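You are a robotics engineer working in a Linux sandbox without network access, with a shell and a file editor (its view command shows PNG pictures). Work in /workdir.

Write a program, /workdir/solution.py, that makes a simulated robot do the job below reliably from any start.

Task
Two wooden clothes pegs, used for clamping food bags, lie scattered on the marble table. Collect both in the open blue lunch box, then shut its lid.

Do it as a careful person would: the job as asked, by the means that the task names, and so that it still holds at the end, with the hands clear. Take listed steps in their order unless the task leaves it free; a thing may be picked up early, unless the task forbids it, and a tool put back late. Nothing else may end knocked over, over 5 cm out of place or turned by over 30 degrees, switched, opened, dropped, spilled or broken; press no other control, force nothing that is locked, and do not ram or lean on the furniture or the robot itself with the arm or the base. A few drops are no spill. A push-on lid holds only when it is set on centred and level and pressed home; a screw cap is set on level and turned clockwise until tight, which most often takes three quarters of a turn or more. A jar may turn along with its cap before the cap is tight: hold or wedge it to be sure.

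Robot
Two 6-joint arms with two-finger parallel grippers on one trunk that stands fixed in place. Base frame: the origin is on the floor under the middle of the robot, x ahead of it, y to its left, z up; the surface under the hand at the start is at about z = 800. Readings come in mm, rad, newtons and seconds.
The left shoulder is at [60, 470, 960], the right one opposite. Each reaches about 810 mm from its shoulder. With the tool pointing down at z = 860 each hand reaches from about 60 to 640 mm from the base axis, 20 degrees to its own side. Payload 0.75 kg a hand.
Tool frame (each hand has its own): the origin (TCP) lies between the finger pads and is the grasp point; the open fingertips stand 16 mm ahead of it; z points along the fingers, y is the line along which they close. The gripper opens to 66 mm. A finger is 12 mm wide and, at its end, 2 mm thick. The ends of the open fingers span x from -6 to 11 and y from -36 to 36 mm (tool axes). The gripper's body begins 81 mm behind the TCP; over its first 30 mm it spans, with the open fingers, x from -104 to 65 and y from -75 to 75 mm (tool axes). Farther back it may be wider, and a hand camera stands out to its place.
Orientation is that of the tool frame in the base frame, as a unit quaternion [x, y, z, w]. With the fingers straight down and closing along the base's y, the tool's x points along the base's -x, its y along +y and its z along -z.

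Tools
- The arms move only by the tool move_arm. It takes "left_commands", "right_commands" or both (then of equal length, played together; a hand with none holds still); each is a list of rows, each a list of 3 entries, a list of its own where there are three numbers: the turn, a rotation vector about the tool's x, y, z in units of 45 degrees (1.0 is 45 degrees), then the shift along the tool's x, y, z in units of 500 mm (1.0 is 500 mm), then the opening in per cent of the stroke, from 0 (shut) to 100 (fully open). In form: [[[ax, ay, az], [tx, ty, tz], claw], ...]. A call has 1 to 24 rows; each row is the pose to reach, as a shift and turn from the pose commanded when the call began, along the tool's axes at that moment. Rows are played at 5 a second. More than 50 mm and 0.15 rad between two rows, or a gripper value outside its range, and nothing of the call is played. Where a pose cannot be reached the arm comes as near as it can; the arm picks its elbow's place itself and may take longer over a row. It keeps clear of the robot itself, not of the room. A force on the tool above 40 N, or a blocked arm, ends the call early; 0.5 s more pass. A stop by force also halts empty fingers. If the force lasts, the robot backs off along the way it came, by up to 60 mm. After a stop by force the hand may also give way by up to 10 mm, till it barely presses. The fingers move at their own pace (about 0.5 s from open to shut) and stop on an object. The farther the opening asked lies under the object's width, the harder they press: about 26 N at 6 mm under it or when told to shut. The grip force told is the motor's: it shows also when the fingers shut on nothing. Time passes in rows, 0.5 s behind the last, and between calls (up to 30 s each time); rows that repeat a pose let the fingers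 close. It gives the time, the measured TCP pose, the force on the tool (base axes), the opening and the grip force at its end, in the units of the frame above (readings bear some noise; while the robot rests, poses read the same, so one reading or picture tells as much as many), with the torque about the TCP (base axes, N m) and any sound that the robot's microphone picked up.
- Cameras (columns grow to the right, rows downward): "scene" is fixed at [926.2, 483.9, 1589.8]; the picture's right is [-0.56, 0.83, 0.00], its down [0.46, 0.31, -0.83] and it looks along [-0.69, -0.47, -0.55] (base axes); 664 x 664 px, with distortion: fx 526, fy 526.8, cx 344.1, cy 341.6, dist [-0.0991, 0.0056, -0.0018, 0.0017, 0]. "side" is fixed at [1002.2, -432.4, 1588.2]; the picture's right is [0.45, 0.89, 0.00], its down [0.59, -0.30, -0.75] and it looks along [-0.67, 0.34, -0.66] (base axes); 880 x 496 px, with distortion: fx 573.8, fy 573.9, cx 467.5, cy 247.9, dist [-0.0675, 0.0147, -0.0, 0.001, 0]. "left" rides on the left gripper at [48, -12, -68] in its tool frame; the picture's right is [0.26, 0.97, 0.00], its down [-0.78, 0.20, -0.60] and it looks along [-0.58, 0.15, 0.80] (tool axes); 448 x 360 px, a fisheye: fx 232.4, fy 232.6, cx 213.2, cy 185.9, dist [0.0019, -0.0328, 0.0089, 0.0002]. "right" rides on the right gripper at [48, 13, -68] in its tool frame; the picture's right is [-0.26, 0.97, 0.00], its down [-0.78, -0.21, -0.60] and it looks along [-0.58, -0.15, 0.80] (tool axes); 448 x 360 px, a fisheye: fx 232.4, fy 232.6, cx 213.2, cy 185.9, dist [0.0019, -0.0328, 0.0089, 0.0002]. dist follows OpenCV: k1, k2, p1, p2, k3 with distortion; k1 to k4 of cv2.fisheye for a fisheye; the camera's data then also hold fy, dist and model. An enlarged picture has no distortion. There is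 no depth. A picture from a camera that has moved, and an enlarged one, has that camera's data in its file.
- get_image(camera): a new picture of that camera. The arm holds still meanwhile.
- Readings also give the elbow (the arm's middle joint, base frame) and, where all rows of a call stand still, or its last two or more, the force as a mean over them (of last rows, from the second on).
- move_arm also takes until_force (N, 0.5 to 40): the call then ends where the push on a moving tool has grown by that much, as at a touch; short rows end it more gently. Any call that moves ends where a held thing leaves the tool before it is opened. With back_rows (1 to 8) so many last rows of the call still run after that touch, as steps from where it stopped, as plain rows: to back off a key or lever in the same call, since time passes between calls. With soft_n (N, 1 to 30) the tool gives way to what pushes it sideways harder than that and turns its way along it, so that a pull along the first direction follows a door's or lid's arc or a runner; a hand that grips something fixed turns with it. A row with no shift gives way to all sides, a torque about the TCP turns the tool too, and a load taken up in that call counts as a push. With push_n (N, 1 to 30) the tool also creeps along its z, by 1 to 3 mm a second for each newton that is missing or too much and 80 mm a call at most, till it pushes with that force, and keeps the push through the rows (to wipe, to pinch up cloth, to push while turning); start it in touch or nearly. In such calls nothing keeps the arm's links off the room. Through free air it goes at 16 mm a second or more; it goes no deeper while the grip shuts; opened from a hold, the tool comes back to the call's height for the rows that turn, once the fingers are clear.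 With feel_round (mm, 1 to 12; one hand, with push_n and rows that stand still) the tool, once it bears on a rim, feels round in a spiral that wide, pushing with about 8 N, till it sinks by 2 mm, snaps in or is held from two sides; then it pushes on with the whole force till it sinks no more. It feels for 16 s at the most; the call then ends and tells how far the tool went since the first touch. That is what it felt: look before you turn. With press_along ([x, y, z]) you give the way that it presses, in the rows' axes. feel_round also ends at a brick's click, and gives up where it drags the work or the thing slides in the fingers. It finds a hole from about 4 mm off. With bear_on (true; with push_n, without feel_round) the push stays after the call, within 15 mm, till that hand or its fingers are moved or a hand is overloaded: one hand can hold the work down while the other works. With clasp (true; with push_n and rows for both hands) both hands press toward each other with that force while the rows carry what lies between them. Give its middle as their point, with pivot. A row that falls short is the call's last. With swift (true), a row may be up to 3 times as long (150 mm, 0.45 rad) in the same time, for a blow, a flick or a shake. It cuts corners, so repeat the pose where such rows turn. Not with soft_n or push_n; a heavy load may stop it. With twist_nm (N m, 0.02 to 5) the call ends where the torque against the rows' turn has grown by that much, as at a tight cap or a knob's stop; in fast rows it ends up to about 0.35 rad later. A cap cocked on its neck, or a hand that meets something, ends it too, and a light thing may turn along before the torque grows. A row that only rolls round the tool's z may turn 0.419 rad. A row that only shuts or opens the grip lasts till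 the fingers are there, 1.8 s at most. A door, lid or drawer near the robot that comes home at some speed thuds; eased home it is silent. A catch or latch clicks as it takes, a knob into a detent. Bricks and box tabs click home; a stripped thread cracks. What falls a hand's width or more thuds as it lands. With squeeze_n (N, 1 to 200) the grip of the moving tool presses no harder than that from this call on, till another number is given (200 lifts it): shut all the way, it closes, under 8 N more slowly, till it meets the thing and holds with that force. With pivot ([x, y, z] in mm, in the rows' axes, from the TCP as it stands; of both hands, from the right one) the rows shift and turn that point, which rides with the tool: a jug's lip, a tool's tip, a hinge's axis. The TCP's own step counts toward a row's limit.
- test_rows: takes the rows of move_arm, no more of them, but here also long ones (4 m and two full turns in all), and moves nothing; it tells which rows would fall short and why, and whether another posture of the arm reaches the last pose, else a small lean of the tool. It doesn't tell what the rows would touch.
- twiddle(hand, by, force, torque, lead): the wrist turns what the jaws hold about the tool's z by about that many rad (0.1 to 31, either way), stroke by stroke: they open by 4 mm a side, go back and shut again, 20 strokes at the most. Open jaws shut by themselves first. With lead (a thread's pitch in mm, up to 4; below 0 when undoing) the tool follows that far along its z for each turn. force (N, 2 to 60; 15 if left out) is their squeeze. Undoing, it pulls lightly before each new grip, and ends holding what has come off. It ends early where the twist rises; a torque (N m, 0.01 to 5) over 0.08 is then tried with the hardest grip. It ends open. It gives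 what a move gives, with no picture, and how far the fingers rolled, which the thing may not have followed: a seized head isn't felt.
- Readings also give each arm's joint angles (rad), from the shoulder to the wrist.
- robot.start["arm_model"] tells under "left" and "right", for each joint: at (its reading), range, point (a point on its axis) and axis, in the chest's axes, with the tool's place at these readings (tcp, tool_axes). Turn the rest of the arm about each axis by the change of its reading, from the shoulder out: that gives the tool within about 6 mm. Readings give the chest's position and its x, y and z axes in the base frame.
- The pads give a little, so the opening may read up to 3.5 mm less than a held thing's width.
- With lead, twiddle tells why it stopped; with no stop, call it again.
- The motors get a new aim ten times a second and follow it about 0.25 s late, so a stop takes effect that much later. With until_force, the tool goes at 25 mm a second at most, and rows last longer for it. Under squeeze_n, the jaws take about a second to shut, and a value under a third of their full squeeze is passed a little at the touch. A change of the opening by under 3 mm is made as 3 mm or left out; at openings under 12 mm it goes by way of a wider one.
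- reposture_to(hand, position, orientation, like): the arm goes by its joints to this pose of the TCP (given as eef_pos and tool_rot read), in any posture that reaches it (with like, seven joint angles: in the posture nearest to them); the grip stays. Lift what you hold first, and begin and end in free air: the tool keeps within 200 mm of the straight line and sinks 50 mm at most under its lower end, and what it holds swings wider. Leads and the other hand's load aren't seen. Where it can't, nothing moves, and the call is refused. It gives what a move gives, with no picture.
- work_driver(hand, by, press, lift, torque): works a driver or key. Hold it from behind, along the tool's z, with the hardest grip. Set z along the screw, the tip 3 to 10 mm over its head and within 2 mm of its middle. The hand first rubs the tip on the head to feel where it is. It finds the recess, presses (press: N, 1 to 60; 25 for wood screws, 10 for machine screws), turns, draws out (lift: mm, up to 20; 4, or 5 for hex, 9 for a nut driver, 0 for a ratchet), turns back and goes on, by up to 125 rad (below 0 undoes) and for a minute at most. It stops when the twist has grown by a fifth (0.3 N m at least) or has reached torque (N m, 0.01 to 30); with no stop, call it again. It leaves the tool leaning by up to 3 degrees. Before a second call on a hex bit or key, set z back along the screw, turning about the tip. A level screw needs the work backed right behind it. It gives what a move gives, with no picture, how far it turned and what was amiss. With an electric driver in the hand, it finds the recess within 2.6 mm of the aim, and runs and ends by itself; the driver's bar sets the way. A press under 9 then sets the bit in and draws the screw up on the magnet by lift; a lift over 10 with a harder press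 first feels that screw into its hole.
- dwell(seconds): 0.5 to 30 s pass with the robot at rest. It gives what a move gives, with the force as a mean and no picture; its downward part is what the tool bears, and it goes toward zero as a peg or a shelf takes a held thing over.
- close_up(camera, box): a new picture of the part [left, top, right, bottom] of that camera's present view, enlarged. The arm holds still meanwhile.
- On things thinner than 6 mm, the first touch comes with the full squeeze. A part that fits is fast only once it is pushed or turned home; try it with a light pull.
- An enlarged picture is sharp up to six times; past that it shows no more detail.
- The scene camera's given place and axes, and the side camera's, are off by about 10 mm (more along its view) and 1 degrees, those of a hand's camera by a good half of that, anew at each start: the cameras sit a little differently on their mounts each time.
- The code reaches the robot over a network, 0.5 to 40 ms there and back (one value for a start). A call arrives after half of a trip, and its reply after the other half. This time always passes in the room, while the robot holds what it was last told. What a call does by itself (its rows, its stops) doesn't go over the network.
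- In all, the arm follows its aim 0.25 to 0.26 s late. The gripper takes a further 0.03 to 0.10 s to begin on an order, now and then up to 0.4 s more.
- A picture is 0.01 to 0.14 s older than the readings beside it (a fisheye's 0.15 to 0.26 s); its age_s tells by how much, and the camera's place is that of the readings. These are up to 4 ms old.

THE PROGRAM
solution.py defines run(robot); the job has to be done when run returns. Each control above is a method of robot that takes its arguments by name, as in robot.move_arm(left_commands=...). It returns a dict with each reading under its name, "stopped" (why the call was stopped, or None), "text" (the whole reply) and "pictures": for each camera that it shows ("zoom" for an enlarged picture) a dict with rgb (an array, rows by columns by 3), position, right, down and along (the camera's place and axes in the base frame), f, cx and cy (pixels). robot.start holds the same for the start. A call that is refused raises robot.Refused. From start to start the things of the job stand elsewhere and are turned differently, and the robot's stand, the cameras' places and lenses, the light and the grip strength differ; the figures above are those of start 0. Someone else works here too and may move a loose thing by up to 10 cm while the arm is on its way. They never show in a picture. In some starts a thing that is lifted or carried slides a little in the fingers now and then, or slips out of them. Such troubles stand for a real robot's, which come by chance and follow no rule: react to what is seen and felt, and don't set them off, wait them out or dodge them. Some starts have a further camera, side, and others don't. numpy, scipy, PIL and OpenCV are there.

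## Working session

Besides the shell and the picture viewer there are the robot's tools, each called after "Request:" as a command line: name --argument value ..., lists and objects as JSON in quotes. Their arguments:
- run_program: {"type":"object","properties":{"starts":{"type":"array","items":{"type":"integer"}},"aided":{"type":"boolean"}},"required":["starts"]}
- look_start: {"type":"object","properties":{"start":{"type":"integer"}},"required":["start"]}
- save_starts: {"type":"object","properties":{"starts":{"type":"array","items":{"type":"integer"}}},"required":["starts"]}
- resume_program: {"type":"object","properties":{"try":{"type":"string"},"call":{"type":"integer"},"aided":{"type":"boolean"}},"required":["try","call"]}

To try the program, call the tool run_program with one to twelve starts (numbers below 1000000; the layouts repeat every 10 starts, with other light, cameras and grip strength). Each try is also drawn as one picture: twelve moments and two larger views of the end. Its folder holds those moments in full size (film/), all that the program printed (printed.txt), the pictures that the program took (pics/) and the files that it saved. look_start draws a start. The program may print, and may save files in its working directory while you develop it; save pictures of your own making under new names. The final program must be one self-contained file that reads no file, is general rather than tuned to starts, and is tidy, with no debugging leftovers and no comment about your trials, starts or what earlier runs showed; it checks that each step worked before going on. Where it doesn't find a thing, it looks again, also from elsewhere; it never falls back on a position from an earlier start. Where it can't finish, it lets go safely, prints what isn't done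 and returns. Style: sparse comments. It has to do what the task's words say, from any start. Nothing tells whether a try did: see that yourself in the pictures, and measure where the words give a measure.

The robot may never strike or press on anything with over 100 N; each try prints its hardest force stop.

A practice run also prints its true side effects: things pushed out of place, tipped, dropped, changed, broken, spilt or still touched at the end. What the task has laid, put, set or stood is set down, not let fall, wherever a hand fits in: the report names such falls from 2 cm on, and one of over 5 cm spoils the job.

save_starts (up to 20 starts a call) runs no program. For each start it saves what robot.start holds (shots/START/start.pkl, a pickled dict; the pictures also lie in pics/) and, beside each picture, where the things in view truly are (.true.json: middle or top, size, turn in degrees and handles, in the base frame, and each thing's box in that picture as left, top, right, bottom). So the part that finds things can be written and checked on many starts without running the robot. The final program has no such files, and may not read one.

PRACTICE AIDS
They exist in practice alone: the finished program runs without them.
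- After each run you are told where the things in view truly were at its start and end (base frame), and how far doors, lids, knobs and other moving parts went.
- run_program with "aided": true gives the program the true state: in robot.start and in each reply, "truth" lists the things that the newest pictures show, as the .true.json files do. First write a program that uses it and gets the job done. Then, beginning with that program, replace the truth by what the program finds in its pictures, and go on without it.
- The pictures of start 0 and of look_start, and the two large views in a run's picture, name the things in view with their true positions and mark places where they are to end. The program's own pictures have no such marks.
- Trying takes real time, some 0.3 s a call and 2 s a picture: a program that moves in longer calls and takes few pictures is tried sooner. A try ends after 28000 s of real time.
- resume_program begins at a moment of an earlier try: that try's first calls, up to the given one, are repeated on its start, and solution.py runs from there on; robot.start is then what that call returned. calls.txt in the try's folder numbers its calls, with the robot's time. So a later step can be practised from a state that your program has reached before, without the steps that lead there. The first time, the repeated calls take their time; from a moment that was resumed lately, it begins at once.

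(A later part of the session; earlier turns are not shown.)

```bash
cd /workdir && cat src/a_geom.py src/d_arm.py
```

```text
"""Put two clothes pegs into the blue lunch box and shut its lid. Millimetres, radians, base frame."""
from contextlib import suppress
from dataclasses import dataclass, field, replace

import cv2
import numpy as np
from scipy.optimize import least_squares
from scipy.spatial import KDTree
from scipy.spatial.transform import Rotation

TABLE = 800.0
UP = np.array([0.0, 0.0, 1.0])
LEVEL = np.array([1.0, 1.0, 0.0])

PEG_LENGTH, PEG_WIDTH, PEG_HEIGHT = 72.0, 12.0, 10.0
PEG_IMAGE_AREA = 1250.0

BOX_HALF, BOX_INSIDE, BOX_CORNER, BOX_HEIGHT, BOX_FLOOR = (105.0, 69.0), (99.0, 62.0), 23.0, 43.0, 4.0
HINGE = np.array([0.0, 71.3, 44.0])
LID_MIDDLE, LID_DEPTH, LID_OPEN = 72.0, 33.0, np.radians(105)


class Stuck(Exception):
    """A step can't be done."""


# ---------------------------------------------------------------- geometry

def rot(v):
    return Rotation.from_rotvec(v).as_matrix()


def rotvec(R):
    return Rotation.from_matrix(R).as_rotvec()


def unit(v):
    return v / (np.linalg.norm(v, axis=-1, keepdims=True) + 1e-12)


def heading(a):
    return np.stack([np.cos(a), np.sin(a), np.zeros_like(a)], -1)


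def wrap(a, period=2 * np.pi):
    return (a + period / 2) % period - period / 2


def grid(*axes):
    return [g.ravel() for g in np.meshgrid(*axes, indexing="ij")]


def extruded(a, b):
    return np.hypot(np.maximum(a, 0), np.maximum(b, 0)) + np.minimum(np.maximum(a, b), 0)


def rounded_rect(x, y, half, r):
    """Signed distance to a rectangle with round corners."""
    return extruded(np.abs(x) - half[0] + r, np.abs(y) - half[1] + r) - r


def ring(a, b, r, z, shift=0.0):
    t = np.linspace(0, np.pi / 2, 5)
    q = np.stack([a - r + r * np.cos(t), b - r + r * np.sin(t)], 1)
    q = np.vstack([q * s for s in ([1, 1], [-1, 1], [-1, -1], [1, -1])])
    return np.c_[q[:, 0], q[:, 1] + shift, np.full(len(q), z)]


BODY_SHAPE = np.vstack([ring(*BOX_HALF, BOX_CORNER, BOX_HEIGHT), ring(99, 61.5, 22, 2)])
LID_SHAPE = np.vstack([ring(105, 68.5, 23, 1.5, LID_MIDDLE), ring(104, 67.5, 23, 25.5, LID_MIDDLE),
                       ring(93.5, 57.5, 21, LID_DEPTH, LID_MIDDLE)])


@dataclass
class Box:
    """Box axes: along the hinge, toward the hinge, up. Lid axes: along the hinge, away from it, outward."""
    x: float
    y: float
    yaw: float
    lid: float = LID_OPEN
    solid: bool = False

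    @property
    def centre(self):
        return np.array([self.x, self.y, TABLE])

    @property
    def axes(self):
        c, s = np.cos(self.yaw), np.sin(self.yaw)
        return np.array([[c, s, 0], [-s, c, 0], [0, 0, 1]])

    @property
    def lid_axes(self):
        c, s = np.cos(self.lid), np.sin(self.lid)
        return np.array([[1, 0, 0], [0, -c, s], [0, s, c]]) @ self.axes

    def at(self, local):
        return self.centre + np.asarray(local, float) @ self.axes

    def on_lid(self, local):
        return self.at(HINGE) + np.asarray(local, float) @ self.lid_axes

    def local(self, points):
        return (points - self.centre) @ self.axes.T

    def lid_local(self, points):
        return (points - self.at(HINGE)) @ self.lid_axes.T

    def body_gap(self, points):
        q = self.local(points)
        outside = rounded_rect(q[..., 0], q[..., 1], BOX_HALF, BOX_CORNER) + 2
        return extruded((outside if self.solid else np.abs(outside)) - 5, q[..., 2] - BOX_HEIGHT)

    def lid_gap(self, points):
        q = self.lid_local(points)
        outline = rounded_rect(q[..., 0], q[..., 1] - LID_MIDDLE - 1, (105, 71), BOX_CORNER)
        return extruded(outline, np.abs(q[..., 2] - LID_DEPTH / 2) - LID_DEPTH / 2)

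    def covers(self, point):
        return rounded_rect(*self.local(point)[:2], BOX_HALF, BOX_CORNER) < 0

    def outward(self, point):
        q, core = self.local(point) * LEVEL, np.r_[BOX_HALF, BOX_CORNER] - BOX_CORNER
        return unit(q - np.clip(q, -core, core)) @ self.axes

    def shift_from(self, other):
        corners = [[a * BOX_HALF[0], b * BOX_HALF[1], 0] for a in (-1, 1) for b in (-1, 1)]
        return np.linalg.norm(self.at(corners) - other.at(corners), axis=1).max()


NOWHERE = Box(5e3, 0, 0)


# ---------------------------------------------------------------- cameras

@dataclass
class View:
    """A picture. Its camera's true place is the given one, shifted and turned about the pivot by the error."""
    camera: str
    picture: dict
    pivot: np.ndarray
    error: np.ndarray = field(default_factory=lambda: np.zeros(6))
    robot_parts: tuple = ()

    def __post_init__(self):
        self.rgb = self.picture["rgb"]
        self.on_hand = self.camera in ("left", "right")
        self.given_axes = np.array([self.picture[k] for k in ("right", "down", "along")], float)
        self.focal = np.array([self.picture["f"], self.picture.get("fy", self.picture["f"])])
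        self.middle = np.array([self.picture["cx"], self.picture["cy"]])
        self.fisheye = self.picture.get("model") == "fisheye"
        self.dist = np.array(self.picture.get("dist", np.zeros(5)), float)

    def pose(self, error=None):
        error = self.error if error is None else error
        turn = rot(error[3:])
        return self.pivot + error[:3] + turn @ (self.picture["position"] - self.pivot), self.given_axes @ turn.T

    def fisheye_gain(self, t):
        k = self.dist
        return 1 + k[0] * t ** 2 + k[1] * t ** 4 + k[2] * t ** 6 + k[3] * t ** 8

    def project(self, points):
        """Pixels of the points; those out of the lens's field land far outside the picture."""
        eye, axes = self.pose()
        x, y, z = np.moveaxis((np.asarray(points, float) - eye) @ axes.T, -1, 0)
        r = np.hypot(x, y) + 1e-9
        t = np.arctan2(r, z)
        if self.fisheye:
            s = t * self.fisheye_gain(t) / r
            x, y, seen = x * s, y * s, t < 1.08
        else:
            k, seen = self.dist, t < (1.0 if self.dist.any() else 1.3)
            x, y = x / np.maximum(z, 1), y / np.maximum(z, 1)
            r2 = x * x + y * y
            s = 1 + k[0] * r2 + k[1] * r2 ** 2 + k[4] * r2 ** 3
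            x, y = (x * s + 2 * k[2] * x * y + k[3] * (r2 + 2 * x * x),
                    y * s + k[2] * (r2 + 2 * y * y) + 2 * k[3] * x * y)
        return np.where(seen[..., None], np.stack([x, y], -1) * self.focal + self.middle, -1e3)

    def inside(self, pixels, margin=0):
        size = np.array(self.rgb.shape[1::-1])
        return ((pixels >= margin) & (pixels <= size - 1 - margin)).all(-1)

    def rays(self, pixels):
        """Unit rays in the camera's own axes."""
        q = (np.asarray(pixels, float).reshape(-1, 2) - self.middle) / self.focal
        if self.fisheye:
            t = r = np.linalg.norm(q, axis=1) + 1e-9
            for _ in range(8):
                t = r / self.fisheye_gain(np.minimum(t, 1.3))
            return np.c_[q * (np.sin(t) / r)[:, None], np.cos(t)]
        if len(q):
            q = cv2.undistortPoints(q[:, None], np.eye(3), self.dist)[:, 0]
        return unit(np.c_[q, np.ones(len(q))])

    def robot_mask(self):
        mask = np.zeros(self.rgb.shape[:2], np.uint8)
        as_given = replace(self, error=np.zeros(6)) if self.on_hand else self
        for corners in self.robot_parts:
            pixels = as_given.project(corners)
            pixels = pixels[pixels[:, 0] > -999]
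            if len(pixels) > 2:
                cv2.fillConvexPoly(mask, cv2.convexHull(pixels.astype(np.int32)), 1)
        return cv2.distanceTransform(1 - mask, cv2.DIST_L2, 3) < (0.05 if self.on_hand else 0.02) * self.focal[0]

    def on_plane(self, pixels, z):
        eye, axes = self.pose()
        d = self.rays(pixels) @ axes
        return eye + d * ((z - eye[2]) / np.minimum(d[:, 2:], -1e-3))


def sample(image, pixels):
    pixels = pixels.astype(np.float32)
    return cv2.remap(image, pixels[..., 0], pixels[..., 1], cv2.INTER_LINEAR, borderMode=cv2.BORDER_REPLICATE)


def disc(radius):
    size = 2 * int(round(radius)) + 1
    return cv2.getStructuringElement(cv2.MORPH_ELLIPSE, (size, size))


def grown(mask, radius):
    return cv2.dilate(mask.astype(np.uint8), disc(radius)) > 0


def table_tint(view):
    """The marble's colour, which tells the picture's colour cast."""
    x, y = grid(np.arange(330, 700, 12), np.arange(-520, 520, 12))
    pixels = view.project(np.c_[x, y, np.full(len(x), TABLE)])
    pixels = pixels[view.inside(pixels)].astype(int)
    colours = view.rgb[pixels[:, 1], pixels[:, 0]].astype(float)
    high, low = colours.max(1, initial=0), colours.min(1, initial=255)
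    colours = colours[(high > 90) & (high < 250) & (low > 0.68 * high)]
    if len(colours) < 30:
        return np.ones(3)
    return np.median(colours / colours.mean(1, keepdims=True), 0)


def balanced(view, blur=0.7):
    return cv2.GaussianBlur((view.rgb / table_tint(view)).astype(np.float32), (0, 0), blur)


# ---------------------------------------------------------------- the hand's shape (tool axes)

TIP = 16.0
STROKE = 66.0
CAMERA = np.array([48.0, 0.0, -68.0])


def finger_points(width, depths):
    """The corners and mid-sides of both fingers at these depths behind their tips."""
    side, depth, across, outward = grid([-1, 1], depths, [-1, 0, 1], [0, 1])
    x = 2 + across * np.minimum(6 + 0.37 * depth, 28)
    y = side * (width / 2 + outward * np.minimum(2 + 0.45 * depth, 24))
    return np.c_[x, y, TIP - depth]


def block(xs, ys, zs):
    spans = [np.linspace(a, b, int(np.ceil((b - a) / 26)) + 1) for a, b in (xs, ys, zs)]
    points = np.stack(grid(*spans), 1)
    on_face = (points == [xs[0], ys[0], zs[0]]) | (points == [xs[1], ys[1], zs[1]])
    return points[on_face.sum(1) >= 2]


HAND_BODY = np.vstack([block((-28, 28), (-75, 75), (-100, -75)), block((-110, -36), (-23, 23), (-135, -84)),
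                       block((36, 65), (-25, 25), (-90, -62)), block((-36, 36), (-32, 32), (-225, -115))])


def hand_points(width):
    return np.vstack([finger_points(width, [0, 12, 25, 40, 56, 75]), HAND_BODY])


# ---------------------------------------------------------------- arms

UPPER_ARM, FOREARM, WRIST = 305.9, 300.0, 199.7
SAFE_REACH = 590.0
FINGERS_DOWN = np.diag([-1.0, 1.0, -1.0])
CUBE = np.stack(grid([-1, 1], [-1, 1], [-1, 1]), 1)


def tool_axes(yaw, tilt=0.0, toward=0.0):
    """Fingers down and turned by yaw, then tilted so that they point toward that heading."""
    yaw, tilt, toward = np.broadcast_arrays(*(np.asarray(a, float) for a in (yaw, tilt, toward)))
    return rot(heading(toward - np.pi / 2) * tilt[..., None]) @ rot(UP * yaw[..., None]) @ FINGERS_DOWN


def between(R0, R1, shares):
    return R0 @ rot(np.outer(shares, rotvec(R0.T @ R1)))


class Slipped(Exception):
    """The peg has left the fingers."""


class Arm:
    """One arm. Poses are the readings, corrected by the error that its camera shows (all but the height).

    Postures are: waist, upper arm and forearm from the vertical, forearm roll, wrist bend, tool roll.
    """

    def __init__(self, robot, side, sounds):
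        self.robot, self.side, self.sounds = robot, side, sounds
        self.sign = 1 if side == "left" else -1
        self.shoulder = np.array([60.0, 470.0 * self.sign, 960.0])
        self.error = np.zeros(6)
        self.calibrated = False
        self.held = None
        self.read(robot.start)
        self.aim = self.reading
        self.claw = min(100.0, 100 * self.width / STROKE)

    def read(self, reply):
        self.reading = (np.array(reply[f"{self.side}_eef_pos"], float),
                        Rotation.from_quat(reply[f"{self.side}_tool_rot"]).as_matrix())
        self.width = reply[f"{self.side}_width"]
        self.force = np.array(reply[f"{self.side}_force"], float)
        self.sounds += [line for line in reply["text"].splitlines() if line.startswith("heard")]

    def to_read(self, position, R):
        return position - self.error[:3] * LEVEL, rot(self.error[3:]).T @ R

    def to_true(self, position, R):
        return position + self.error[:3] * LEVEL, rot(self.error[3:]) @ R

    @property
    def position(self):
        return self.to_true(*self.reading)[0]

    @property
    def R(self):
        return self.to_true(*self.reading)[1]

    @property
    def give(self):
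        """About how many mm the hand yields to a newton from below."""
        return (self.distance(self.position) / 480) ** 2

    def posture(self, position, R):
        """Postures for these poses, and how many mm each has to spare; below 0 where it can't be taken."""
        position, R = self.to_read(position, R)
        d = position - WRIST * R[..., 2] - self.shoulder
        radius, span = np.hypot(d[..., 0], d[..., 1]), np.linalg.norm(d, axis=-1)
        waist, lean = np.arctan2(d[..., 1], d[..., 0]), np.arctan2(radius, d[..., 2])
        upper = lean - np.arccos(np.clip((UPPER_ARM ** 2 + span ** 2 - FOREARM ** 2) / (2 * UPPER_ARM * span), -1, 1))
        fore = lean + np.arccos(np.clip((FOREARM ** 2 + span ** 2 - UPPER_ARM ** 2) / (2 * FOREARM * span), -1, 1))
        M = np.swapaxes(rot(UP * waist[..., None]) @ rot(np.multiply.outer(fore, [0, 1, 0])), -1, -2) @ R
        twist, bend = np.arctan2(M[..., 1, 2], M[..., 0, 2]), np.arccos(np.clip(M[..., 2, 2], -1, 1))
        roll = np.arctan2(M[..., 2, 1], -M[..., 2, 0])
        angles = np.min([bend - 0.3, 2.12 - bend, 2.0 - np.abs(twist), 2.9 - np.abs(roll), 1.33 - upper], axis=0)
        spare = np.min([SAFE_REACH - span, radius - 130, 200 * angles], axis=0)
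        return np.stack([waist, upper, fore, twist, bend, roll], -1), spare

    def links(self, q):
        """Elbow and wrist."""
        out = heading(q[..., 0])
        elbow = self.shoulder + UPPER_ARM * (np.sin(q[..., 1:2]) * out + np.cos(q[..., 1:2]) * UP)
        return elbow, elbow + FOREARM * (np.sin(q[..., 2:3]) * out + np.cos(q[..., 2:3]) * UP)

    def pose_at(self, q):
        R = Rotation.from_euler("ZY", q[..., [0, 2]]).as_matrix() @ Rotation.from_euler("ZYZ", q[..., 3:]).as_matrix()
        return self.to_true(self.links(q)[1] + WRIST * R[..., 2], R)

    def within_reach(self, position, R):
        """The position, drawn in toward the shoulder as far as the arm's length demands."""
        d = position - WRIST * R[:, 2] - self.shoulder
        radius = np.hypot(d[0], d[1])
        allowed = np.sqrt(max((SAFE_REACH - 15) ** 2 - d[2] ** 2, 150 ** 2))
        return position - max(0, radius - allowed) * d * LEVEL / radius

    def parts(self, own_camera):
        """Convex point sets that cover what the arm may hide from a camera."""
        position, R = self.reading if own_camera else (self.position, self.R)
        parts = np.split(position + finger_points(self.width, np.arange(0, 90, 5)) @ R.T, 2)
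        if self.held is not None:
            ends = self.held.mean(0) + 1.5 * (self.held[[0, -1]] - self.held.mean(0))
            parts.append(position + (ends[:, None] + 16 * CUBE).reshape(-1, 3) @ R.T)
        if not own_camera:
            elbow, wrist = self.links(self.posture(position, R)[0])
            parts += [position + HAND_BODY @ R.T]
            parts += [(np.linspace(a, b, 8)[:, None] + 24 * CUBE).reshape(-1, 3)
                      for a, b in ((self.shoulder, elbow), (elbow, wrist))]
        return parts

    def gap(self, box, position, R, width, floor=TABLE - 1e3, held=None):
        """Least distance of hand, forearm and held peg from box and lid, and of the hand from a floor."""
        shape = hand_points(width) if held is None else np.vstack([hand_points(width), held])
        points = position[..., None, :] + shape @ np.swapaxes(R, -1, -2)
        gaps = np.minimum(np.minimum(box.lid_gap(points), box.body_gap(points)), points[..., 2] - floor).min(-1)
        elbow, wrist = self.links(self.posture(position, R)[0])
        forearm = wrist[..., None, :] + np.linspace(0, 1, 8)[:, None] * (elbow - wrist)[..., None, :]
        return np.minimum(gaps, box.lid_gap(forearm).min(-1) - 32)

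    def play(self, positions, axes, **options):
        """Command these poses (as read), one a row. Tells why it stopped, if it did."""
        for first in range(0, len(positions), 24):
            p0, R0 = self.aim
            path, turns = positions[first:first + 24], axes[first:first + 24]
            rows = [[(rotvec(R0.T @ R) / (np.pi / 4)).tolist(), (R0.T @ (p - p0) / 500).tolist(), float(self.claw)]
                    for p, R in zip(path, turns)]
            reply = self.robot.move_arm(**{f"{self.side}_commands": rows}, **options)
            self.read(reply)
            self.aim = path[-1], turns[-1]
            if reply["stopped"] and "row's line" in reply["text"]:
                line = unit(path[-1] - (path[-2] if len(path) > 1 else p0))
                self.aim = path[-1] + line * (line @ (self.reading[0] - path[-1])), turns[-1]
            elif reply["stopped"] or "short" in reply["text"] or np.linalg.norm(path[-1] - self.reading[0]) > 70:
                self.aim = self.reading
            if self.held is not None and self.width < 4:
                self.held = None
                raise Slipped
            if reply["stopped"]:
                return reply["stopped"]
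        return None

    def follow(self, positions, axes, speed, **options):
        """Run through closely spaced poses (as read), starting and ending gently."""
        positions, axes = np.vstack([self.aim[0], positions]), np.concatenate([[self.aim[1]], axes])
        turns = np.linalg.norm(rotvec(np.swapaxes(axes[:-1], 1, 2) @ axes[1:]), axis=1)
        steps = np.maximum(np.linalg.norm(np.diff(positions, axis=0), axis=1) / (speed / 5), turns / 0.13)
        done = np.r_[0, np.cumsum(steps + 1e-6)]
        marks = np.cumsum([0.4] + [1] * int(np.ceil(done[-1] - 0.8)) + [0.4])
        index = np.interp(marks / marks[-1] * done[-1], done, np.arange(len(done)))
        low = np.minimum(index.astype(int), len(done) - 2)
        share = index - low
        path = positions[low] + share[:, None] * (positions[low + 1] - positions[low])
        return self.play(path, [between(axes[i], axes[i + 1], [s])[0] for i, s in zip(low, share)], **options)

    def move_to(self, position, R, speed=120.0):
        position, R = self.to_read(position, R)
        return self.follow([position], [R], speed)

    def shift(self, step, speed, **options):
        return self.follow([self.aim[0] + step], [self.aim[1]], speed, **options)

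    def close_in(self, position, R):
        """Move by what is missing to that pose, so that the soft joints' lag drops out."""
        turn = rot(self.error[3:])
        goal = turn.T @ R @ self.R.T @ turn @ self.aim[1]
        return self.follow([self.aim[0] + position - self.position], [goal], 70.0)

    def settle(self, position, R, tolerance=3.0):
        for _ in range(3):
            if np.linalg.norm(position - self.position) < tolerance or self.close_in(position, R):
                break

    def touch_down(self, plan):
        """Sink till something bears the hand. Tells how far over the plan's pose that is."""
        for force in (11, 15, 20):
            self.shift(plan.position - (12 + 18 * self.give) * UP - self.position, 22.0, until_force=force)
            if self.position[2] - plan.position[2] < 5 + 16 * abs(plan.R[2, 1]):
                break
        return self.position[2] - plan.position[2]

    def bear_down(self, depth):
        return self.shift(-depth * UP, 20.0)

    def wait(self):
        self.read(self.robot.dwell(seconds=0.5))

    def grip(self, width):
        if abs(100 * width / STROKE - self.claw) > 1:
            self.claw = 100 * width / STROKE
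            self.play([self.aim[0]] * 4, [self.aim[1]] * 4)

    def route(self, box, position, R, width, low):
        """Postures that lead to the pose clear of the box. low: keep near the table and over it where that works."""
        here, turn = self.position, self.R
        first, last = self.posture(here, turn)[0], self.posture(position, R)[0]

        def lifted(p, axes, z):
            return self.posture(self.within_reach(np.r_[p[:2], max(p[2], z)], axes), axes)[0]

        options = [[first, last]]
        for z in TABLE + np.array([100, 160, 245, 290]):
            start, end = lifted(here, turn, z), lifted(position, R, z)
            options += [[first, start, last], [first, end, last], [first, start, end, last]]
            for share, dx, dy in zip(*grid([0.3, 0.7], [-120, -50, 0], [-110, 0, 110])):
                middle, axes = self.pose_at(start + share * (end - start))
                options.append([first, lifted(middle + [dx, dy, 0], axes, z), last])
        ends = self.gap(box, np.array([here, position]), np.array([turn, R]), width, TABLE + 35, self.held)
        best = None
        for stops in options:
            q = np.vstack([np.linspace(a, b, 14)[1:] for a, b in zip(stops, stops[1:])])
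            path, axes = self.pose_at(q)
            done = np.cumsum(np.linalg.norm(np.diff(np.vstack([here, path]), axis=0), axis=1))
            cost = done[-1] + 30 * len(stops) + 20 * max(0, -8 - self.posture(path, axes)[1][2:].min())
            if low:
                cost += 2 * path[:, 2].max() + 8 * max(0, min(here[0], position[0]) - path[:, 0].min())
            if best is not None and cost >= best[0]:
                continue
            gaps = self.gap(box, path, axes, width, TABLE + 35, self.held)
            wanted = np.minimum(42, np.minimum(ends[0] + 0.25 * done, ends[1] + 0.25 * (done[-1] - done)))
            lack = max(0, np.max(wanted - gaps) - 3)
            if best is None or cost + 80 * lack < best[0]:
                best = cost + 80 * lack, stops, lack
        if best[2] > 30:
            raise Stuck("no clear way for the arm")
        return best[1]

    def travel(self, box, position, R, low=False):
        for speed in (150.0 if low else 200.0, 80.0, 50.0):
            stops = self.route(box, position, R, self.width, low)
            legs = [np.linspace(a, b, 20)[1:] for a, b in zip(stops, stops[1:]) if np.abs(b - a).max() > 0.01]
            if not any(self.follow(*self.to_read(*self.pose_at(leg)), speed) for leg in legs):
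                return
            self.move_to(self.within_reach(self.position + 50 * UP, self.R), self.R, 60.0)
        raise Stuck(f"the {self.side} arm was stopped on its way")

    def rest_pose(self):
        out = self.sign * 0.3
        return self.shoulder + 250 * heading(out) + 150 * UP, tool_axes(out)

    def bearing(self, point):
        return np.arctan2(*(point - self.shoulder)[1::-1])

    def distance(self, point):
        return np.linalg.norm((point - self.shoulder)[:2])
```

```bash
cd /workdir && cat debug.py inj3.py brief.py show.sh && ls runs | tail -12 && ls runs/017_start95 runs/017_start95/film && grep -n "" runs/017_start95/printed.txt | sed -n 1,140p | cut -c1-220
```

```text
# ======== development trace
import time as _time, pickle as _pickle
_S = {"truth": None, "t": 0, "n": 0, "views": []}
_run = run
def _r(x, n=0): return np.round(np.asarray(x, float), n).tolist() if n else np.round(np.asarray(x, float)).astype(int).tolist()
def _log(*a):
    with open("log.txt", "a") as f: print(f"[{_S['n']}|{_S['t']:.0f}]", *a, file=f)
def _tr(name): return [t for t in (_S["truth"] or []) if t["name"] == name]
class _Robot:
    def __init__(s, robot): s.r, s.start, s.Refused = robot, robot.start, robot.Refused; _S["truth"] = robot.start.get("truth")
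    def __getattr__(s, name):
        def call(**kw):
            reply = getattr(s.r, name)(**kw); _S["n"] += 1
            _S["t"] = reply.get("t", _S["t"]); _S["truth"] = reply.get("truth", _S["truth"])
            extra = [x for x in reply["text"].split("\n") if not x.startswith(("t:", "left_", "right_", "chest", "left joints", "right joints", "stops so far"))]
            if name == "move_arm" and extra: _log("   reply", [x.replace("the force on the tool changed by as much as was asked; the commanded pose now lies on the row's line, as far along as the tool got", "touch") for x in extra])
            return reply
        return call
def _trace(cls, name, before=None, after=None):
    f = getattr(cls, name)
    def g(self, *a, **k):
        if before: _log(name, before(self, *a, **k))
        t0 = _time.process_time(); out = f(self, *a, **k)
        if after: _log(name, "->", after(self, out, *a, **k))
        return out
    setattr(cls, name, g)
def _peg(p):
    if p is None: return None
    s = f"{_r(p.position[:2])} {np.degrees(p.yaw) % 180:.0f} L{p.length:.0f} k{p.likeness:.2f}"
    t = sorted(_tr("clothes peg"), key=lambda t: np.linalg.norm(p.position - t["centre"]))
    return s + (f" err{_r(p.position - t[0]['centre'])} {np.degrees(wrap(p.yaw - np.radians(t[0]['yaw']), np.pi)):.0f}" if t else "")
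def _plan(p):
    if p is None: return None
    pos = p.position if hasattr(p, "position") else p.start
    return f"{p.arm.side} {_r(pos)} c{p.cost:.1f} tilt{np.degrees(np.arccos(min(1, -p.R[2, 2]))):.0f} roll{np.degrees(np.arcsin(abs(p.R[2, 1]))):.0f}"
_judged = judged
def judged(box, outlines, errors):
    _S["share"] = _judged(box, outlines, errors); _S["firm"] = {o.view.camera: int(o.firm.sum()) for o in outlines}
    return _S["share"]
def _box(job, out, views):
    b = job.box; s = f"{_r([b.x, b.y, np.degrees(b.yaw), np.degrees(b.lid)])} q{_S.get('share', 0):.2f} {_S.get('firm')}"
    t, l = _tr("lunch box"), _tr("lunch box lid")
    if t: s += f" true{_r(t[0]['centre'][:2] + [t[0]['yaw']])} {l and l[0]['now']}"
    for v in views:
        if v.on_hand: s += f" {v.camera}{_r(job.arms[v.camera].error[:3])}{_r(np.degrees(job.arms[v.camera].error[3:]), 1)}"
    return s
def _keep(job, out, *a):
    _S["views"].append((_S["n"], out, job.box, _S["truth"]))
_view = Scene.view
def view(self, *a):
    out = _view(self, *a); _keep(self, out); return out
Scene.view = view
_trace(Scene, "locate_box", None, _box)
_trace(Job, "find_peg", None, lambda j, o: _peg(o))
_trace(Scene, "sight", None, lambda j, o, *a: _peg(o))
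_trace(Job, "choose_grasp", None, lambda j, o, *a: _plan(o))
_trace(Job, "grasp", None, lambda j, o, p, *a: (o, p.arm.side, p.arm.width, o and _r(p.arm.held[2]), o and _r(p.arm.position + p.arm.R @ p.arm.held[2]), [_r(t["centre"]) for t in _tr("clothes peg")]))
_trace(Job, "set_down", lambda j, p, s: (_plan(p), _r(j.box.local(p.position)), _r(p.arm.gap(j.box, p.position, p.R, p.width, held=p.arm.held))), lambda j, o, p, s: (o, [(_r(t["centre"]), t["tilt"]) for t in _tr("clothes peg")]))
_trace(Job, "count_in_box", None, lambda j, o: (j.seen_in_box, 4 * len(j.taken)))
_trace(Job, "approach", None, lambda j, o, *a: _plan(o))
_trace(Job, "press_lid", None, lambda j, o, *a: j.sounds)
_trace(Arm, "touch_down", None, lambda a, o, p: (_r(a.position - p.position), "F", _r(a.force)))
_trace(Arm, "bear_down", None, lambda a, o, d: (_r(d), _r(a.position), "F", _r(a.force)))
_trace(Arm, "travel", None, lambda a, o, b, p, R, low=False: (a.side, _r(p), "off", _r(a.position - p), _r(np.degrees(rotvec(a.R @ R.T)))))
def run(robot):
    _inject(robot)
    try: _run(_Robot(robot))
    finally:
        _pickle.dump([(n, dict(camera=v.camera, picture=v.picture, pivot=v.pivot, error=v.error, robot_parts=v.robot_parts), (b.x, b.y, b.yaw, b.lid), t) for n, v, b, t in _S["views"]], open("views.pkl", "wb"))
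def _inject(robot): pass
_trace(Job, "drag", lambda j, p: [_r(t["centre"]) for t in _tr("clothes peg")], lambda j, o, p: _r(j.box.local(p.position)))
def _inject(robot):
    # the first peg is laid on the table close against a wall of the box
    robot.start["pictures"].pop("side", None)
    state = {"n": 0}
    deliver = Job.deliver
    def d(self, arm):
        state["n"] += 1
        if state["n"] > 1: return deliver(self, arm)
        box = self.box; best = None
        for spot, along in (([-50, -92, 0], 0), ([50, -92, 0], 0), ([128, -10, 0], 1), ([-128, -10, 0], 1)):
            p = box.at(spot); ax = box.axes[along]
            def room(points): return 60 - 4 * np.abs((points - p) @ box.outward(p))
            plan = plan_setting(arm, NOWHERE, arm.held, p[None], np.zeros(1), room, TABLE)
            tilt, toward = leanings([16, 24, 30], 16); lean, flip = grid(np.arange(len(tilt)), [0, np.pi])
            A = tool_axes(box.yaw + along * np.pi / 2 + flip, tilt[lean], toward[lean]); P = p + 8 * UP - A @ arm.held.mean(0)
            slope = np.abs((A @ unit(arm.held[-1] - arm.held[0]))[:, 2])
            plan = cheapest(arm, replace(box, solid=True), P, A, 60 * slope ** 2, 20, arm.held, least_gap=-3)
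            if plan and p[0] > 300 and (best is None or plan.cost < best[0].cost): best = plan, p
        plan, p = best
        arm.travel(box, plan.above(RISE), plan.R, low=True); self.scene.look(arm)
        arm.settle(plan.above(45), plan.R); arm.settle(plan.above(14), plan.R)
        arm.shift(-16 * box.outward(p), 30.); arm.touch_down(replace(plan, position=plan.position - 14 * box.outward(p)))
        arm.held = None; arm.grip(20); arm.move_to(arm.position + RISE * plan.out, plan.R, 60.); _log("INJECTED NEAR WALL", _r(box.local(p)))
    Job.deliver = d
import sys,re,glob
for r in sorted(glob.glob(f'runs/{sys.argv[1]}*')):
    out=[]
    for l in open(r+'/log.txt'):
        n=l[1:].split('|')[0]; t=l.split('] ',1)[1].strip()
        if t.startswith('grasp'): m=re.match(r"grasp -> \((\w+), '(\w)\w+', ([\d.]+)",t); out.append(f"G{m[2]}{m[3]}"+('' if m[1]=='True' else f'!!{n}'))
        elif t.startswith('touch_down'): m=re.match(r"touch_down -> \(\[(.*?)\]",t); out.append('t'+m[1].split(', ')[2])
        elif t.startswith('set_down (') : m=re.search(r"c([\d.]+).*\], (-?\d+)\)",t); out.append(f"P(c{m[1]},g{m[2]})")
        elif t.startswith('set_down ->') and 'False' in t[:22]: out.append(f'!!noset{n}')
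        elif t.startswith('count_in_box'): out.append('N'+t.split('-> ')[1].replace(' ',''))
        elif t.startswith('sight'):
            if 'None' in t: out.append(f'!sight{n}')
        elif t.startswith('choose'): m=re.search(r'c([\d.]+) ',t); out.append('| c'+(m[1] if m else 'None'))
        elif t.startswith('find_peg'):
            m=re.search(r'k([\d.]+)',t)
            if not m or float(m[1])<0.9: out.append('find'+(m[1] if m else 'None'))
        elif t.startswith('approach'): m=re.search(r'-> (\w).* c([\d.]+)',t); out.append(f'| A{m[1]}{m[2]}')
        elif t.startswith('reply'):
            x=re.sub(r"'stopped in row \d+ \(\w+ hand\): touch'",'',t[6:]).strip('[], ')
            if x: out.append('click' if x=="'heard: click'" else f'<{n}:{x[:150]}>')
        elif t.startswith('locate_box'):
            q=float(re.search(r'q([\d.]+)',t)[1])
            if q<0.92: out.append(f'q{q}@{n}')
    print(r.split('start')[1],' '.join(out))
#!/bin/bash
# show.sh run from to
awk -F'[][|]' -v a=${2:-0} -v b=${3:-9999} '$2>=a && $2<=b' /workdir/runs/$1/log.txt | sed "s/{[^}]*}//; s/locate_box ->/B/; s/, /,/g; s/'//g; s/stopped in row/row/" | cut -c1-190
015_start84
015_start86
015_start88
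016_start91
016_start93
016_start96
016_start98
017_start90
017_start92
017_start95
017_start97
017_start99
runs/017_start95:
calls.txt
film
film.png
log.txt
pics
printed.txt
solution.py
views.pkl

runs/017_start95/film:
00_0s.png
01_19s.png
02_61s.png
03_78s.png
04_104s.png
05_134s.png
06_162s.png
07_219s.png
08_226s.png
09_240s.png
10_262s.png
11_273s.png
1:Not done: the pegs are not both in the box and its lid is open (a peg was not found or could not be picked up).
```

```bash
cd /workdir && cat src/b_box.py src/c_peg.py
```

```text
# ---------------------------------------------------------------- finding the box

class Outline:
    """The blue region of a view and rays through its border. Where that isn't firm, more of the box may be hidden."""

    def __init__(self, view):
        self.view = view
        image = balanced(view)
        r, g, b = np.moveaxis(image, -1, 0)
        self.hidden = view.robot_mask()
        blue = ((b - r) / (b + r + 12) > 0.17) & ((b - g) / (b + g + 12) > 0.09) & ~(self.hidden & (b < 65))
        blue = cv2.morphologyEx(blue.astype(np.uint8), cv2.MORPH_OPEN, disc(1))
        self.mask = self.box_patches(blue)
        self.clear = (image.max(2) > 95) & ~grown(blue, 2) & ((b - r) / (b + r + 12) < 0.08) & ~self.hidden
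        self.points, self.firm = self.border(image)
        self.rays = view.rays(self.points)
        on_box = view.on_plane(np.argwhere(self.mask)[::50, ::-1], TABLE + BOX_HEIGHT)
        self.distance = np.median(np.linalg.norm(on_box - view.pose()[0], axis=1)) if len(on_box) else np.inf

    def box_patches(self, blue):
        count, labels, stats, centres = cv2.connectedComponentsWithStats(blue)
        places = self.view.on_plane(centres, TABLE + 60)
        areas = stats[:, cv2.CC_STAT_AREA] * (np.arange(count) > 0)
        areas = areas * ((np.abs(places[:, 0] - 480) < 520) & (np.abs(places[:, 1]) < 900))
        near = np.linalg.norm(places - places[areas.argmax()], axis=1) < 300
        return np.isin(labels, np.flatnonzero(near & (areas > max(150, 0.04 * areas.max()))))

    def border(self, image):
        contours, _ = cv2.findContours(self.mask.astype(np.uint8), cv2.RETR_EXTERNAL, cv2.CHAIN_APPROX_NONE)
        if not contours:
            return np.zeros((0, 2)), np.zeros(0, bool)
        points = np.vstack(contours)[:, 0].astype(float)
        points = points[::max(1, len(points) // 220)]
        soft = cv2.GaussianBlur(self.mask.astype(np.float32), (0, 0), 2.5)
        outward = -unit(np.stack([sample(g, points[None])[0] for g in np.gradient(soft)[::-1]], 1))
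        steps = np.arange(-6, 6.1, 0.5)
        lines = sample(image, points[:, None] + steps[:, None] * outward[:, None])
        inner, outer = lines[:, 2:6].mean(1), lines[:, -5:-1].mean(1)
        contrast = outer - inner
        share = np.einsum("nsk,nk->ns", lines - inner[:, None], contrast) / (np.sum(contrast ** 2, 1)[:, None] + 1)
        offset = steps[-5] + 0.25 - 0.5 * np.clip(share[:, 5:-4], 0, 1).sum(1)
        chroma = lines[..., 2] - lines[..., 0]
        firm = (chroma[:, 2:6].mean(1) - chroma[:, -5:-1].mean(1) > 10) & (np.linalg.norm(contrast, axis=1) > 28)
        firm &= outer[:, 2] - outer[:, 0] < 0.13 * (outer[:, 2] + outer[:, 0])
        firm &= (outer.mean(1) > 85) & self.view.inside(points, 7) & (self.view.rays(points)[:, 2] > 0.5)
        firm &= ~self.hidden[points[:, 1].astype(int), points[:, 0].astype(int)]
        return points + np.where(firm, offset, 0)[:, None] * outward, firm


def silhouette_angle(box, eye, rays):
    """Angle by which each ray passes outside the box and its lid; below 0 where it hits them."""
    angles = []
    for shape, place, local in ((BODY_SHAPE, box.at, box.local), (LID_SHAPE, box.on_lid, box.lid_local)):
        corners = place(shape) - eye
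        axis = unit(place(np.clip(local(eye), shape.min(0), shape.max(0))) - eye)
        side = unit(np.cross(axis, [0.6, 0.8, 0.01]))
        flat = corners @ np.array([side, np.cross(axis, side)]).T / np.maximum(corners @ axis, 1e-3)[:, None]
        hull = corners[cv2.convexHull((flat * 1e3).astype(np.float32), returnPoints=False)[:, 0]]
        angles.append((rays @ unit(np.cross(np.roll(hull, -1, 0), hull)).T).max(1))
    return np.minimum(*angles)


def outline_misfit(box, outline, error):
    """In units of what picture and model are good for."""
    eye, axes = outline.view.pose(error)
    grain = np.hypot(0.8 / outline.view.focal[0], 1.2 / outline.distance)
    misfit = silhouette_angle(box, eye, outline.rays @ axes) / grain
    return np.where(outline.firm, misfit, np.maximum(misfit, 0))


def overlap(box, outlines):
    """Mean share of agreement between the model's silhouette and the blue regions."""
    shares = []
    for outline in outlines:
        height, width = outline.mask.shape
        u, v = grid(np.arange(2, width, 5), np.arange(2, height, 5))
        known = outline.mask[v, u] | outline.clear[v, u]
        u, v = u[known], v[known]
        eye, axes = outline.view.pose()
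        hit = silhouette_angle(box, eye, outline.view.rays(np.c_[u, v]) @ axes) < 0
        shares.append(np.sum(hit & outline.mask[v, u]) / max(1, np.sum(hit | outline.mask[v, u])))
    return float(np.mean(shares))


def fit_box(box, outlines, priors, lid_spread=0.02, softness=(12, 4, 1.2), steps=25):
    """Fit box, lid and the cameras' errors together. priors: each camera's expected error and its spread."""
    cameras = sorted({o.view.camera for o in outlines})
    mean = np.concatenate([[box.x, box.y, box.yaw, box.lid]] + [priors[c][0] for c in cameras])
    spread = np.concatenate([[200, 200, 2, lid_spread]] + [priors[c][1] for c in cameras])
    scale = np.minimum(spread, [10, 10, 0.05, 0.05] + [10, 10, 10, 0.03, 0.03, 0.03] * len(cameras))
    slots = [slice(4 + 6 * cameras.index(o.view.camera), 10 + 6 * cameras.index(o.view.camera)) for o in outlines]

    def misfit(z, k, soft):
        x = mean + z * scale
        m = outline_misfit(Box(*x[:4]), outlines[k], x[slots[k]])
        return 0.4 * np.sign(m) * soft * np.sqrt(np.log1p((m / soft) ** 2))

    def residuals(z, soft):
        return np.concatenate([misfit(z, k, soft) for k in range(len(outlines))] + [z * scale / spread])

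    def jacobian(z, soft):
        blocks = []
        for k in range(len(outlines)):
            base = misfit(z, k, soft)
            block = np.zeros((len(base), len(z)))
            for j in [0, 1, 2, 3, *range(slots[k].start, slots[k].stop)]:
                block[:, j] = (misfit(z + 0.01 * np.eye(len(z))[j], k, soft) - base) / 0.01
            blocks.append(block)
        return np.vstack(blocks + [np.diag(scale / spread)])

    z = np.zeros(len(mean))
    for soft in softness:
        result = least_squares(residuals, z, jacobian, args=(soft,), max_nfev=steps, ftol=1e-3)
        z = result.x
    x = mean + z * scale
    errors = {o.view.camera: x[s] for o, s in zip(outlines, slots)}
    return Box(*x[:4]), errors, result.cost


def search_box(outlines, priors, lids=(LID_OPEN,), lid_spread=0.02):
    """Fit from many turns of the box and keep the fit that covers the blue best."""
    guide = max(outlines, key=lambda o: (not o.view.on_hand, o.firm.sum()))
    v, u = np.nonzero(guide.mask)
    tried = []
    for lid in lids:
        for yaw in np.arange(0, 2 * np.pi, np.pi / 8):
            middle = Box(0, 0, yaw, lid)
            middle = (middle.at(BODY_SHAPE).mean(0) + middle.on_lid(LID_SHAPE).mean(0)) / 2
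            x, y, _ = guide.view.on_plane([u.mean(), v.mean()], middle[2])[0] - middle
            box, errors, cost = fit_box(Box(x, y, yaw, lid), outlines, priors, lid_spread, (15,), 6)
            tried.append((cost, box))
    results = []
    for _, start in sorted(tried, key=lambda t: t[0])[:4]:
        box, errors, _ = fit_box(start, outlines, priors, lid_spread)
        results.append((judged(box, outlines, errors), box, errors))
    _, box, errors = max(results, key=lambda r: r[0])
    return box, errors


def judged(box, outlines, errors):
    for outline in outlines:
        outline.view.error = errors[outline.view.camera]
    return overlap(box, outlines)


# ---------------------------------------------------------------- finding pegs

@dataclass
class Peg:
    """One sighting. likeness runs from 0 to 1; whole: all of it is in sight and as long as a peg."""
    position: np.ndarray
    yaw: float
    length: float
    likeness: float
    whole: bool

    def matches(self, other, reach):
        return np.linalg.norm(self.position - other.position) < reach and abs(wrap(self.yaw - other.yaw, np.pi)) < 0.2


def top_view(view, image, window, cell, z):
    """The picture laid on the plane at height z, and where it shows that plane. Rows run along x."""
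    x, y = np.meshgrid(np.arange(*window[0], cell), np.arange(*window[1], cell), indexing="ij")
    pixels = view.project(np.stack([x, y, np.full_like(x, z)], -1))
    hidden = sample(view.robot_mask().astype(np.float32), pixels) > 0.5
    return sample(image, pixels), view.inside(pixels, 2), hidden


def bell(value, middle, spread):
    return float(np.exp(-0.5 * ((value - middle) / spread) ** 2))


def ramp(value, none, full):
    return float(np.clip((value - none) / (full - none), 0, 1))


def find_pegs(view, window=((170.0, 800.0), (-760.0, 760.0)), cell=1.5):
    """Wood-coloured bars of a peg's size that lie by themselves, the likeliest first."""
    image, seen, hidden = top_view(view, balanced(view, 0.5), window, cell, TABLE + 0.7 * PEG_HEIGHT)
    r, g, b = np.moveaxis(image, -1, 0)
    warmth = np.maximum(cv2.GaussianBlur((r - b) / (r + b + 25), (0, 0), 1 / cell), 0) * seen
    # shadows on the marble are warm too, but broad
    excess = cv2.morphologyEx(warmth, cv2.MORPH_TOPHAT, disc(19 / cell))
    unseen = ~seen | ((hidden | (b > 1.4 * r)) & (r < 110))
    pegs = []
    for level, weight in ((0.09, 1.0), (0.15, 0.95)):
        warm = ((excess > level) & (r - b > 9) & (r > g)).astype(np.uint8)
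        warm = cv2.morphologyEx(warm, cv2.MORPH_CLOSE, disc(3.5 / cell))
        _, labels, stats, _ = cv2.connectedComponentsWithStats(warm)
        for k, (left, top, width, height, area) in enumerate(stats):
            if k and area * cell ** 2 > 150 and max(width, height) * cell < 150:
                pad = int(26 / cell)
                crop = np.s_[max(top - pad, 0):top + height + pad, max(left - pad, 0):left + width + pad]
                corner = np.array([window[0][0], window[1][0]]) + cell * np.array([crop[0].start, crop[1].start])
                layers = (labels[crop] == k, image[crop], warmth[crop], excess[crop], unseen[crop])
                pegs.append(judge_patch(view, corner, cell, *layers))
                pegs[-1].likeness *= weight
    kept = []
    for peg in sorted(pegs, key=lambda peg: -peg.likeness):
        if peg.likeness > 0.05 and all(np.linalg.norm(peg.position - other.position) > 18 for other in kept):
            kept.append(peg)
    return kept


def judge_patch(view, corner, cell, patch, image, warmth, excess, unseen):
    peak, warmest = np.percentile(excess[patch], 85), np.percentile(warmth[patch], 85)
    core = patch & (excess > 0.35 * peak)
    points = corner + cell * np.stack(np.indices(patch.shape), -1)
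    axes = np.linalg.eigh(np.cov(points[core].T))[1][:, ::-1]
    low, high = np.percentile(points[core] @ axes, [0.5, 99.5], axis=0)
    position = np.r_[axes @ (low + high) / 2, TABLE + PEG_HEIGHT / 2]
    sight_line = position - view.pose()[0]
    length, breadth = high - low + cell - 0.6 * PEG_HEIGHT * np.abs(sight_line[:2] @ axes / sight_line[2])
    away = cv2.distanceTransform((~patch).astype(np.uint8), cv2.DIST_L2, 3) * cell
    around = (away > 4) & (away < 22)
    cut = np.mean(unseen[(away > 0) & (away < 7)]) > 0.04
    fit = bell(length, PEG_LENGTH, 9 + np.linalg.norm(sight_line) / 70 if view.on_hand else 10)
    whole = fit > 0.2 and (not cut or length > PEG_LENGTH - 5)

    along, across = np.moveaxis(points @ axes, -1, 0)
    in_line = (away > 2) & (away < 12) & (across > low[1] - 2) & (across < high[1] + 2)
    beyond = max(np.percentile(np.r_[0, warmth[in_line & end]], 70) for end in (along < low[0], along > high[0]))
    red, green, blue = image[core].mean(0)
    size = max(fit, 0.3 * (25 < length < PEG_LENGTH)) * ramp(breadth, 2, 9) * bell(max(breadth, 18), 18, 7)
    shape = (0.75 if whole else 0.5) if cut else ramp(core.sum() * cell ** 2 / np.prod(high - low + 1e-3), 0.3, 0.8)
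    colour = ramp(peak, 0, 0.17) * bell(max((green - blue) / (red - blue), 0.66), 0.66, 0.09)
    light = ramp(red / (1 + np.percentile(image[around, 0], 75)), 0.15, 0.5)
    alone = bell(np.mean(warmth[around] > 0.6 * warmest), 0, 0.22) * ramp(beyond / warmest, 1.1, 0.35)
    return Peg(position, np.arctan2(axes[1, 0], axes[0, 0]), length, size * shape * colour * light * alone, whole)


def wood_in_box(view, box, cell=2.0):
    """The wood-coloured cells of the box's floor, in the box's axes, and how many pegs they make."""
    corner = np.array([box.x, box.y]) - 120
    window = [(start, start + 240) for start in corner]
    image, seen, hidden = top_view(view, balanced(view, 0.5), window, cell, TABLE + BOX_FLOOR + 0.7 * PEG_HEIGHT)
    r, _, b = np.moveaxis(image, -1, 0)
    warmth = (r - b) / (r + b + 25)
    cells = (corner + cell * np.stack(np.indices(r.shape), -1) - [box.x, box.y]) @ box.axes[:2, :2].T
    floor = seen & ~hidden & (rounded_rect(cells[..., 0], cells[..., 1], BOX_INSIDE, BOX_CORNER) < 0)
    labels = cv2.connectedComponents(((warmth > -0.08) & floor).astype(np.uint8))[1]
    wood = np.isin(labels, labels[(warmth > 0.08) & floor])
    return cells[wood], min(round(wood.sum() * cell ** 2 / PEG_IMAGE_AREA), 2)
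```

```bash
cd /workdir && ./show.sh 017_start95 40 140
```

```text
[40|53] B [441,144,91,104] q0.98  true[431,140,91] 105.0 left[-5,7,6][-2.8,1.4,2.4]
[40|53] count_in_box -> (0,0)
[43|55] B [440,143,91,105] q0.98  true[431,140,91] 105.0 left[-6,8,6][-2.8,1.3,2.2]
[43|55] find_peg -> [471,-38] 172 L71 k0.99 err[11,1,0] 0
[43|55] choose_grasp -> left [468,-34,821] c12.7 tilt22 roll13
[46|61] travel -> (left,[445,-11,901],off,[5,2,5],[0,-1,0])
[49|62] B [439,143,91,105] q0.98  true[431,140,91] 105.0 left[-4,5,5][-4.2,1.1,2.2]
[49|62] sight -> [468,-40] 171 L74 k0.99 err[8,-1,0] -1
[53|65] sight -> [460,14] 167 L74 k0.74 err[8,2,0] 1
[55|67] B [440,142,91,105] q0.99  true[431,140,91] 105.0
[55|67] choose_grasp -> right [477,2,821] c34.7 tilt30 roll25
[57|72] travel -> (left,[299,544,1110],off,[-2,0,-14],[-2,0,0])
[59|77] travel -> (right,[355,22,1072],off,[2,-4,6],[1,1,0])
[62|78] B [439,143,91,105] q0.97  true[431,140,91] 105.0 right[10,7,7][-1.0,-2.3,-0.1]
[64|84] travel -> (right,[477,-45,901],off,[-3,4,5],[1,0,1])
[67|85] B [439,145,91,105] q0.98  true[431,140,91] 105.0 right[11,0,3][-4.3,-2.3,0.3]
[67|85] sight -> [459,15] 167 L76 k0.95 err[7,3,0] 1
[71|89] sight -> [460,17] 166 L78 k0.82 err[8,5,0] 0
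[73|92]    reply [row 6 (right hand): touch]
[73|92] touch_down -> ([1,-6,7],F,[15,13,0])
[74|94] bear_down -> (19,[478,-1,829],F,[-3,-6,15])
[76|97] grasp -> (False,right,40.1,False,False,[[438,256,805],[462,33,805]])
[78|99] B [439,147,91,105] q0.98  true[431,144,92] 105.0
[79|102] travel -> (right,[355,26,1072],off,[4,2,-15],[-1,2,-1])
[82|104] B [439,145,91,105] q0.98  true[431,144,92] 105.0 right[12,6,4][-1.0,-2.2,0.2]
[82|104] count_in_box -> (0,0)
[85|105] B [439,146,91,105] q0.98  true[431,144,92] 105.0 right[12,7,4][-1.0,-2.1,0.1]
[87|110] travel -> (right,[299,-544,1110],off,[3,-1,3],[1,0,1])
[88|110] B [439,146,91,105] q0.98  true[431,144,92] 105.0
[90|115] travel -> (left,[430,73,987],off,[2,3,2],[0,0,0])
[93|116] B [439,147,91,105] q0.97  true[431,144,92] 105.0 left[-4,5,7][-3.4,1.1,2.2]
[95|120] travel -> (left,[274,252,1028],off,[2,-3,-7],[0,0,1])
[98|121] B [439,146,91,105] q0.99  true[431,144,92] 105.0 left[-4,6,6][-2.4,1.5,2.7]
[100|123] travel -> (left,[255,166,1028],off,[-2,2,-1],[0,-1,1])
[103|124] B [440,146,91,105] q0.97  true[431,144,92] 105.0 left[-5,7,5][-1.9,1.8,2.9]
[104|128] travel -> (left,[299,544,1110],off,[2,2,-12],[-2,0,0])
[105|129] travel -> (right,[383,-516,1028],off,[1,-2,5],[2,1,0])
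[108|130] B [439,146,91,105] q0.98  true[431,144,92] 105.0 right[12,7,4][-1.0,-2.1,0.1]
[109|133] travel -> (right,[387,-274,1028],off,[0,-2,7],[1,1,0])
[112|134] B [439,146,91,105] q0.98  true[431,144,92] 105.0 right[12,7,4][-1.0,-2.1,0.1]
[113|137] travel -> (right,[299,-544,1110],off,[8,-3,-2],[2,1,1])
[115|141] travel -> (left,[394,69,1019],off,[-2,1,1],[-1,-1,1])
[118|142] B [439,147,91,106] q0.98  true[431,144,92] 105.0 left[-3,8,5][-2.4,1.0,2.4]
[119|145] travel -> (left,[387,274,1028],off,[1,-4,-11],[-1,0,0])
[122|146] B [439,147,91,105] q0.98  true[431,144,92] 105.0 left[-3,6,6][-3.3,0.5,2.5]
[123|149] travel -> (left,[383,516,1028],off,[1,-2,-13],[-2,1,0])
[126|150] B [439,147,91,105] q0.99  true[431,144,92] 105.0 left[-1,6,6][-3.7,-0.5,3.5]
[126|150] find_peg -> [445,261] 2 L73 k0.71 err[7,5,0] -2
[126|150] choose_grasp -> left [445,264,826] c44.4 tilt20 roll0
[128|156] travel -> (left,[445,264,906],off,[-3,1,-2],[0,0,1])
[131|156] B [439,146,91,105] q0.98  true[431,144,92] 105.0 left[2,9,5][-2.9,-1.7,3.8]
[131|156] sight -> [445,256] 1 L74 k0.74 err[7,0,0] -3
[131|156] choose_grasp -> left [447,264,824] c48.2 tilt30 roll30
[132|161] travel -> (left,[447,264,904],off,[2,-3,3],[-1,-1,0])
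[135|162] B [439,147,91,105] q0.99  true[431,144,92] 105.0 left[2,6,5][-3.7,-0.8,4.0]
[135|162] sight -> [447,259] 3 L70 k0.73 err[9,3,0] -1
[139|166] sight -> [446,261] 3 L63 k0.34 err[8,5,0] -1
[139|166] drag [[438,256,805],[462,33,805]]
```

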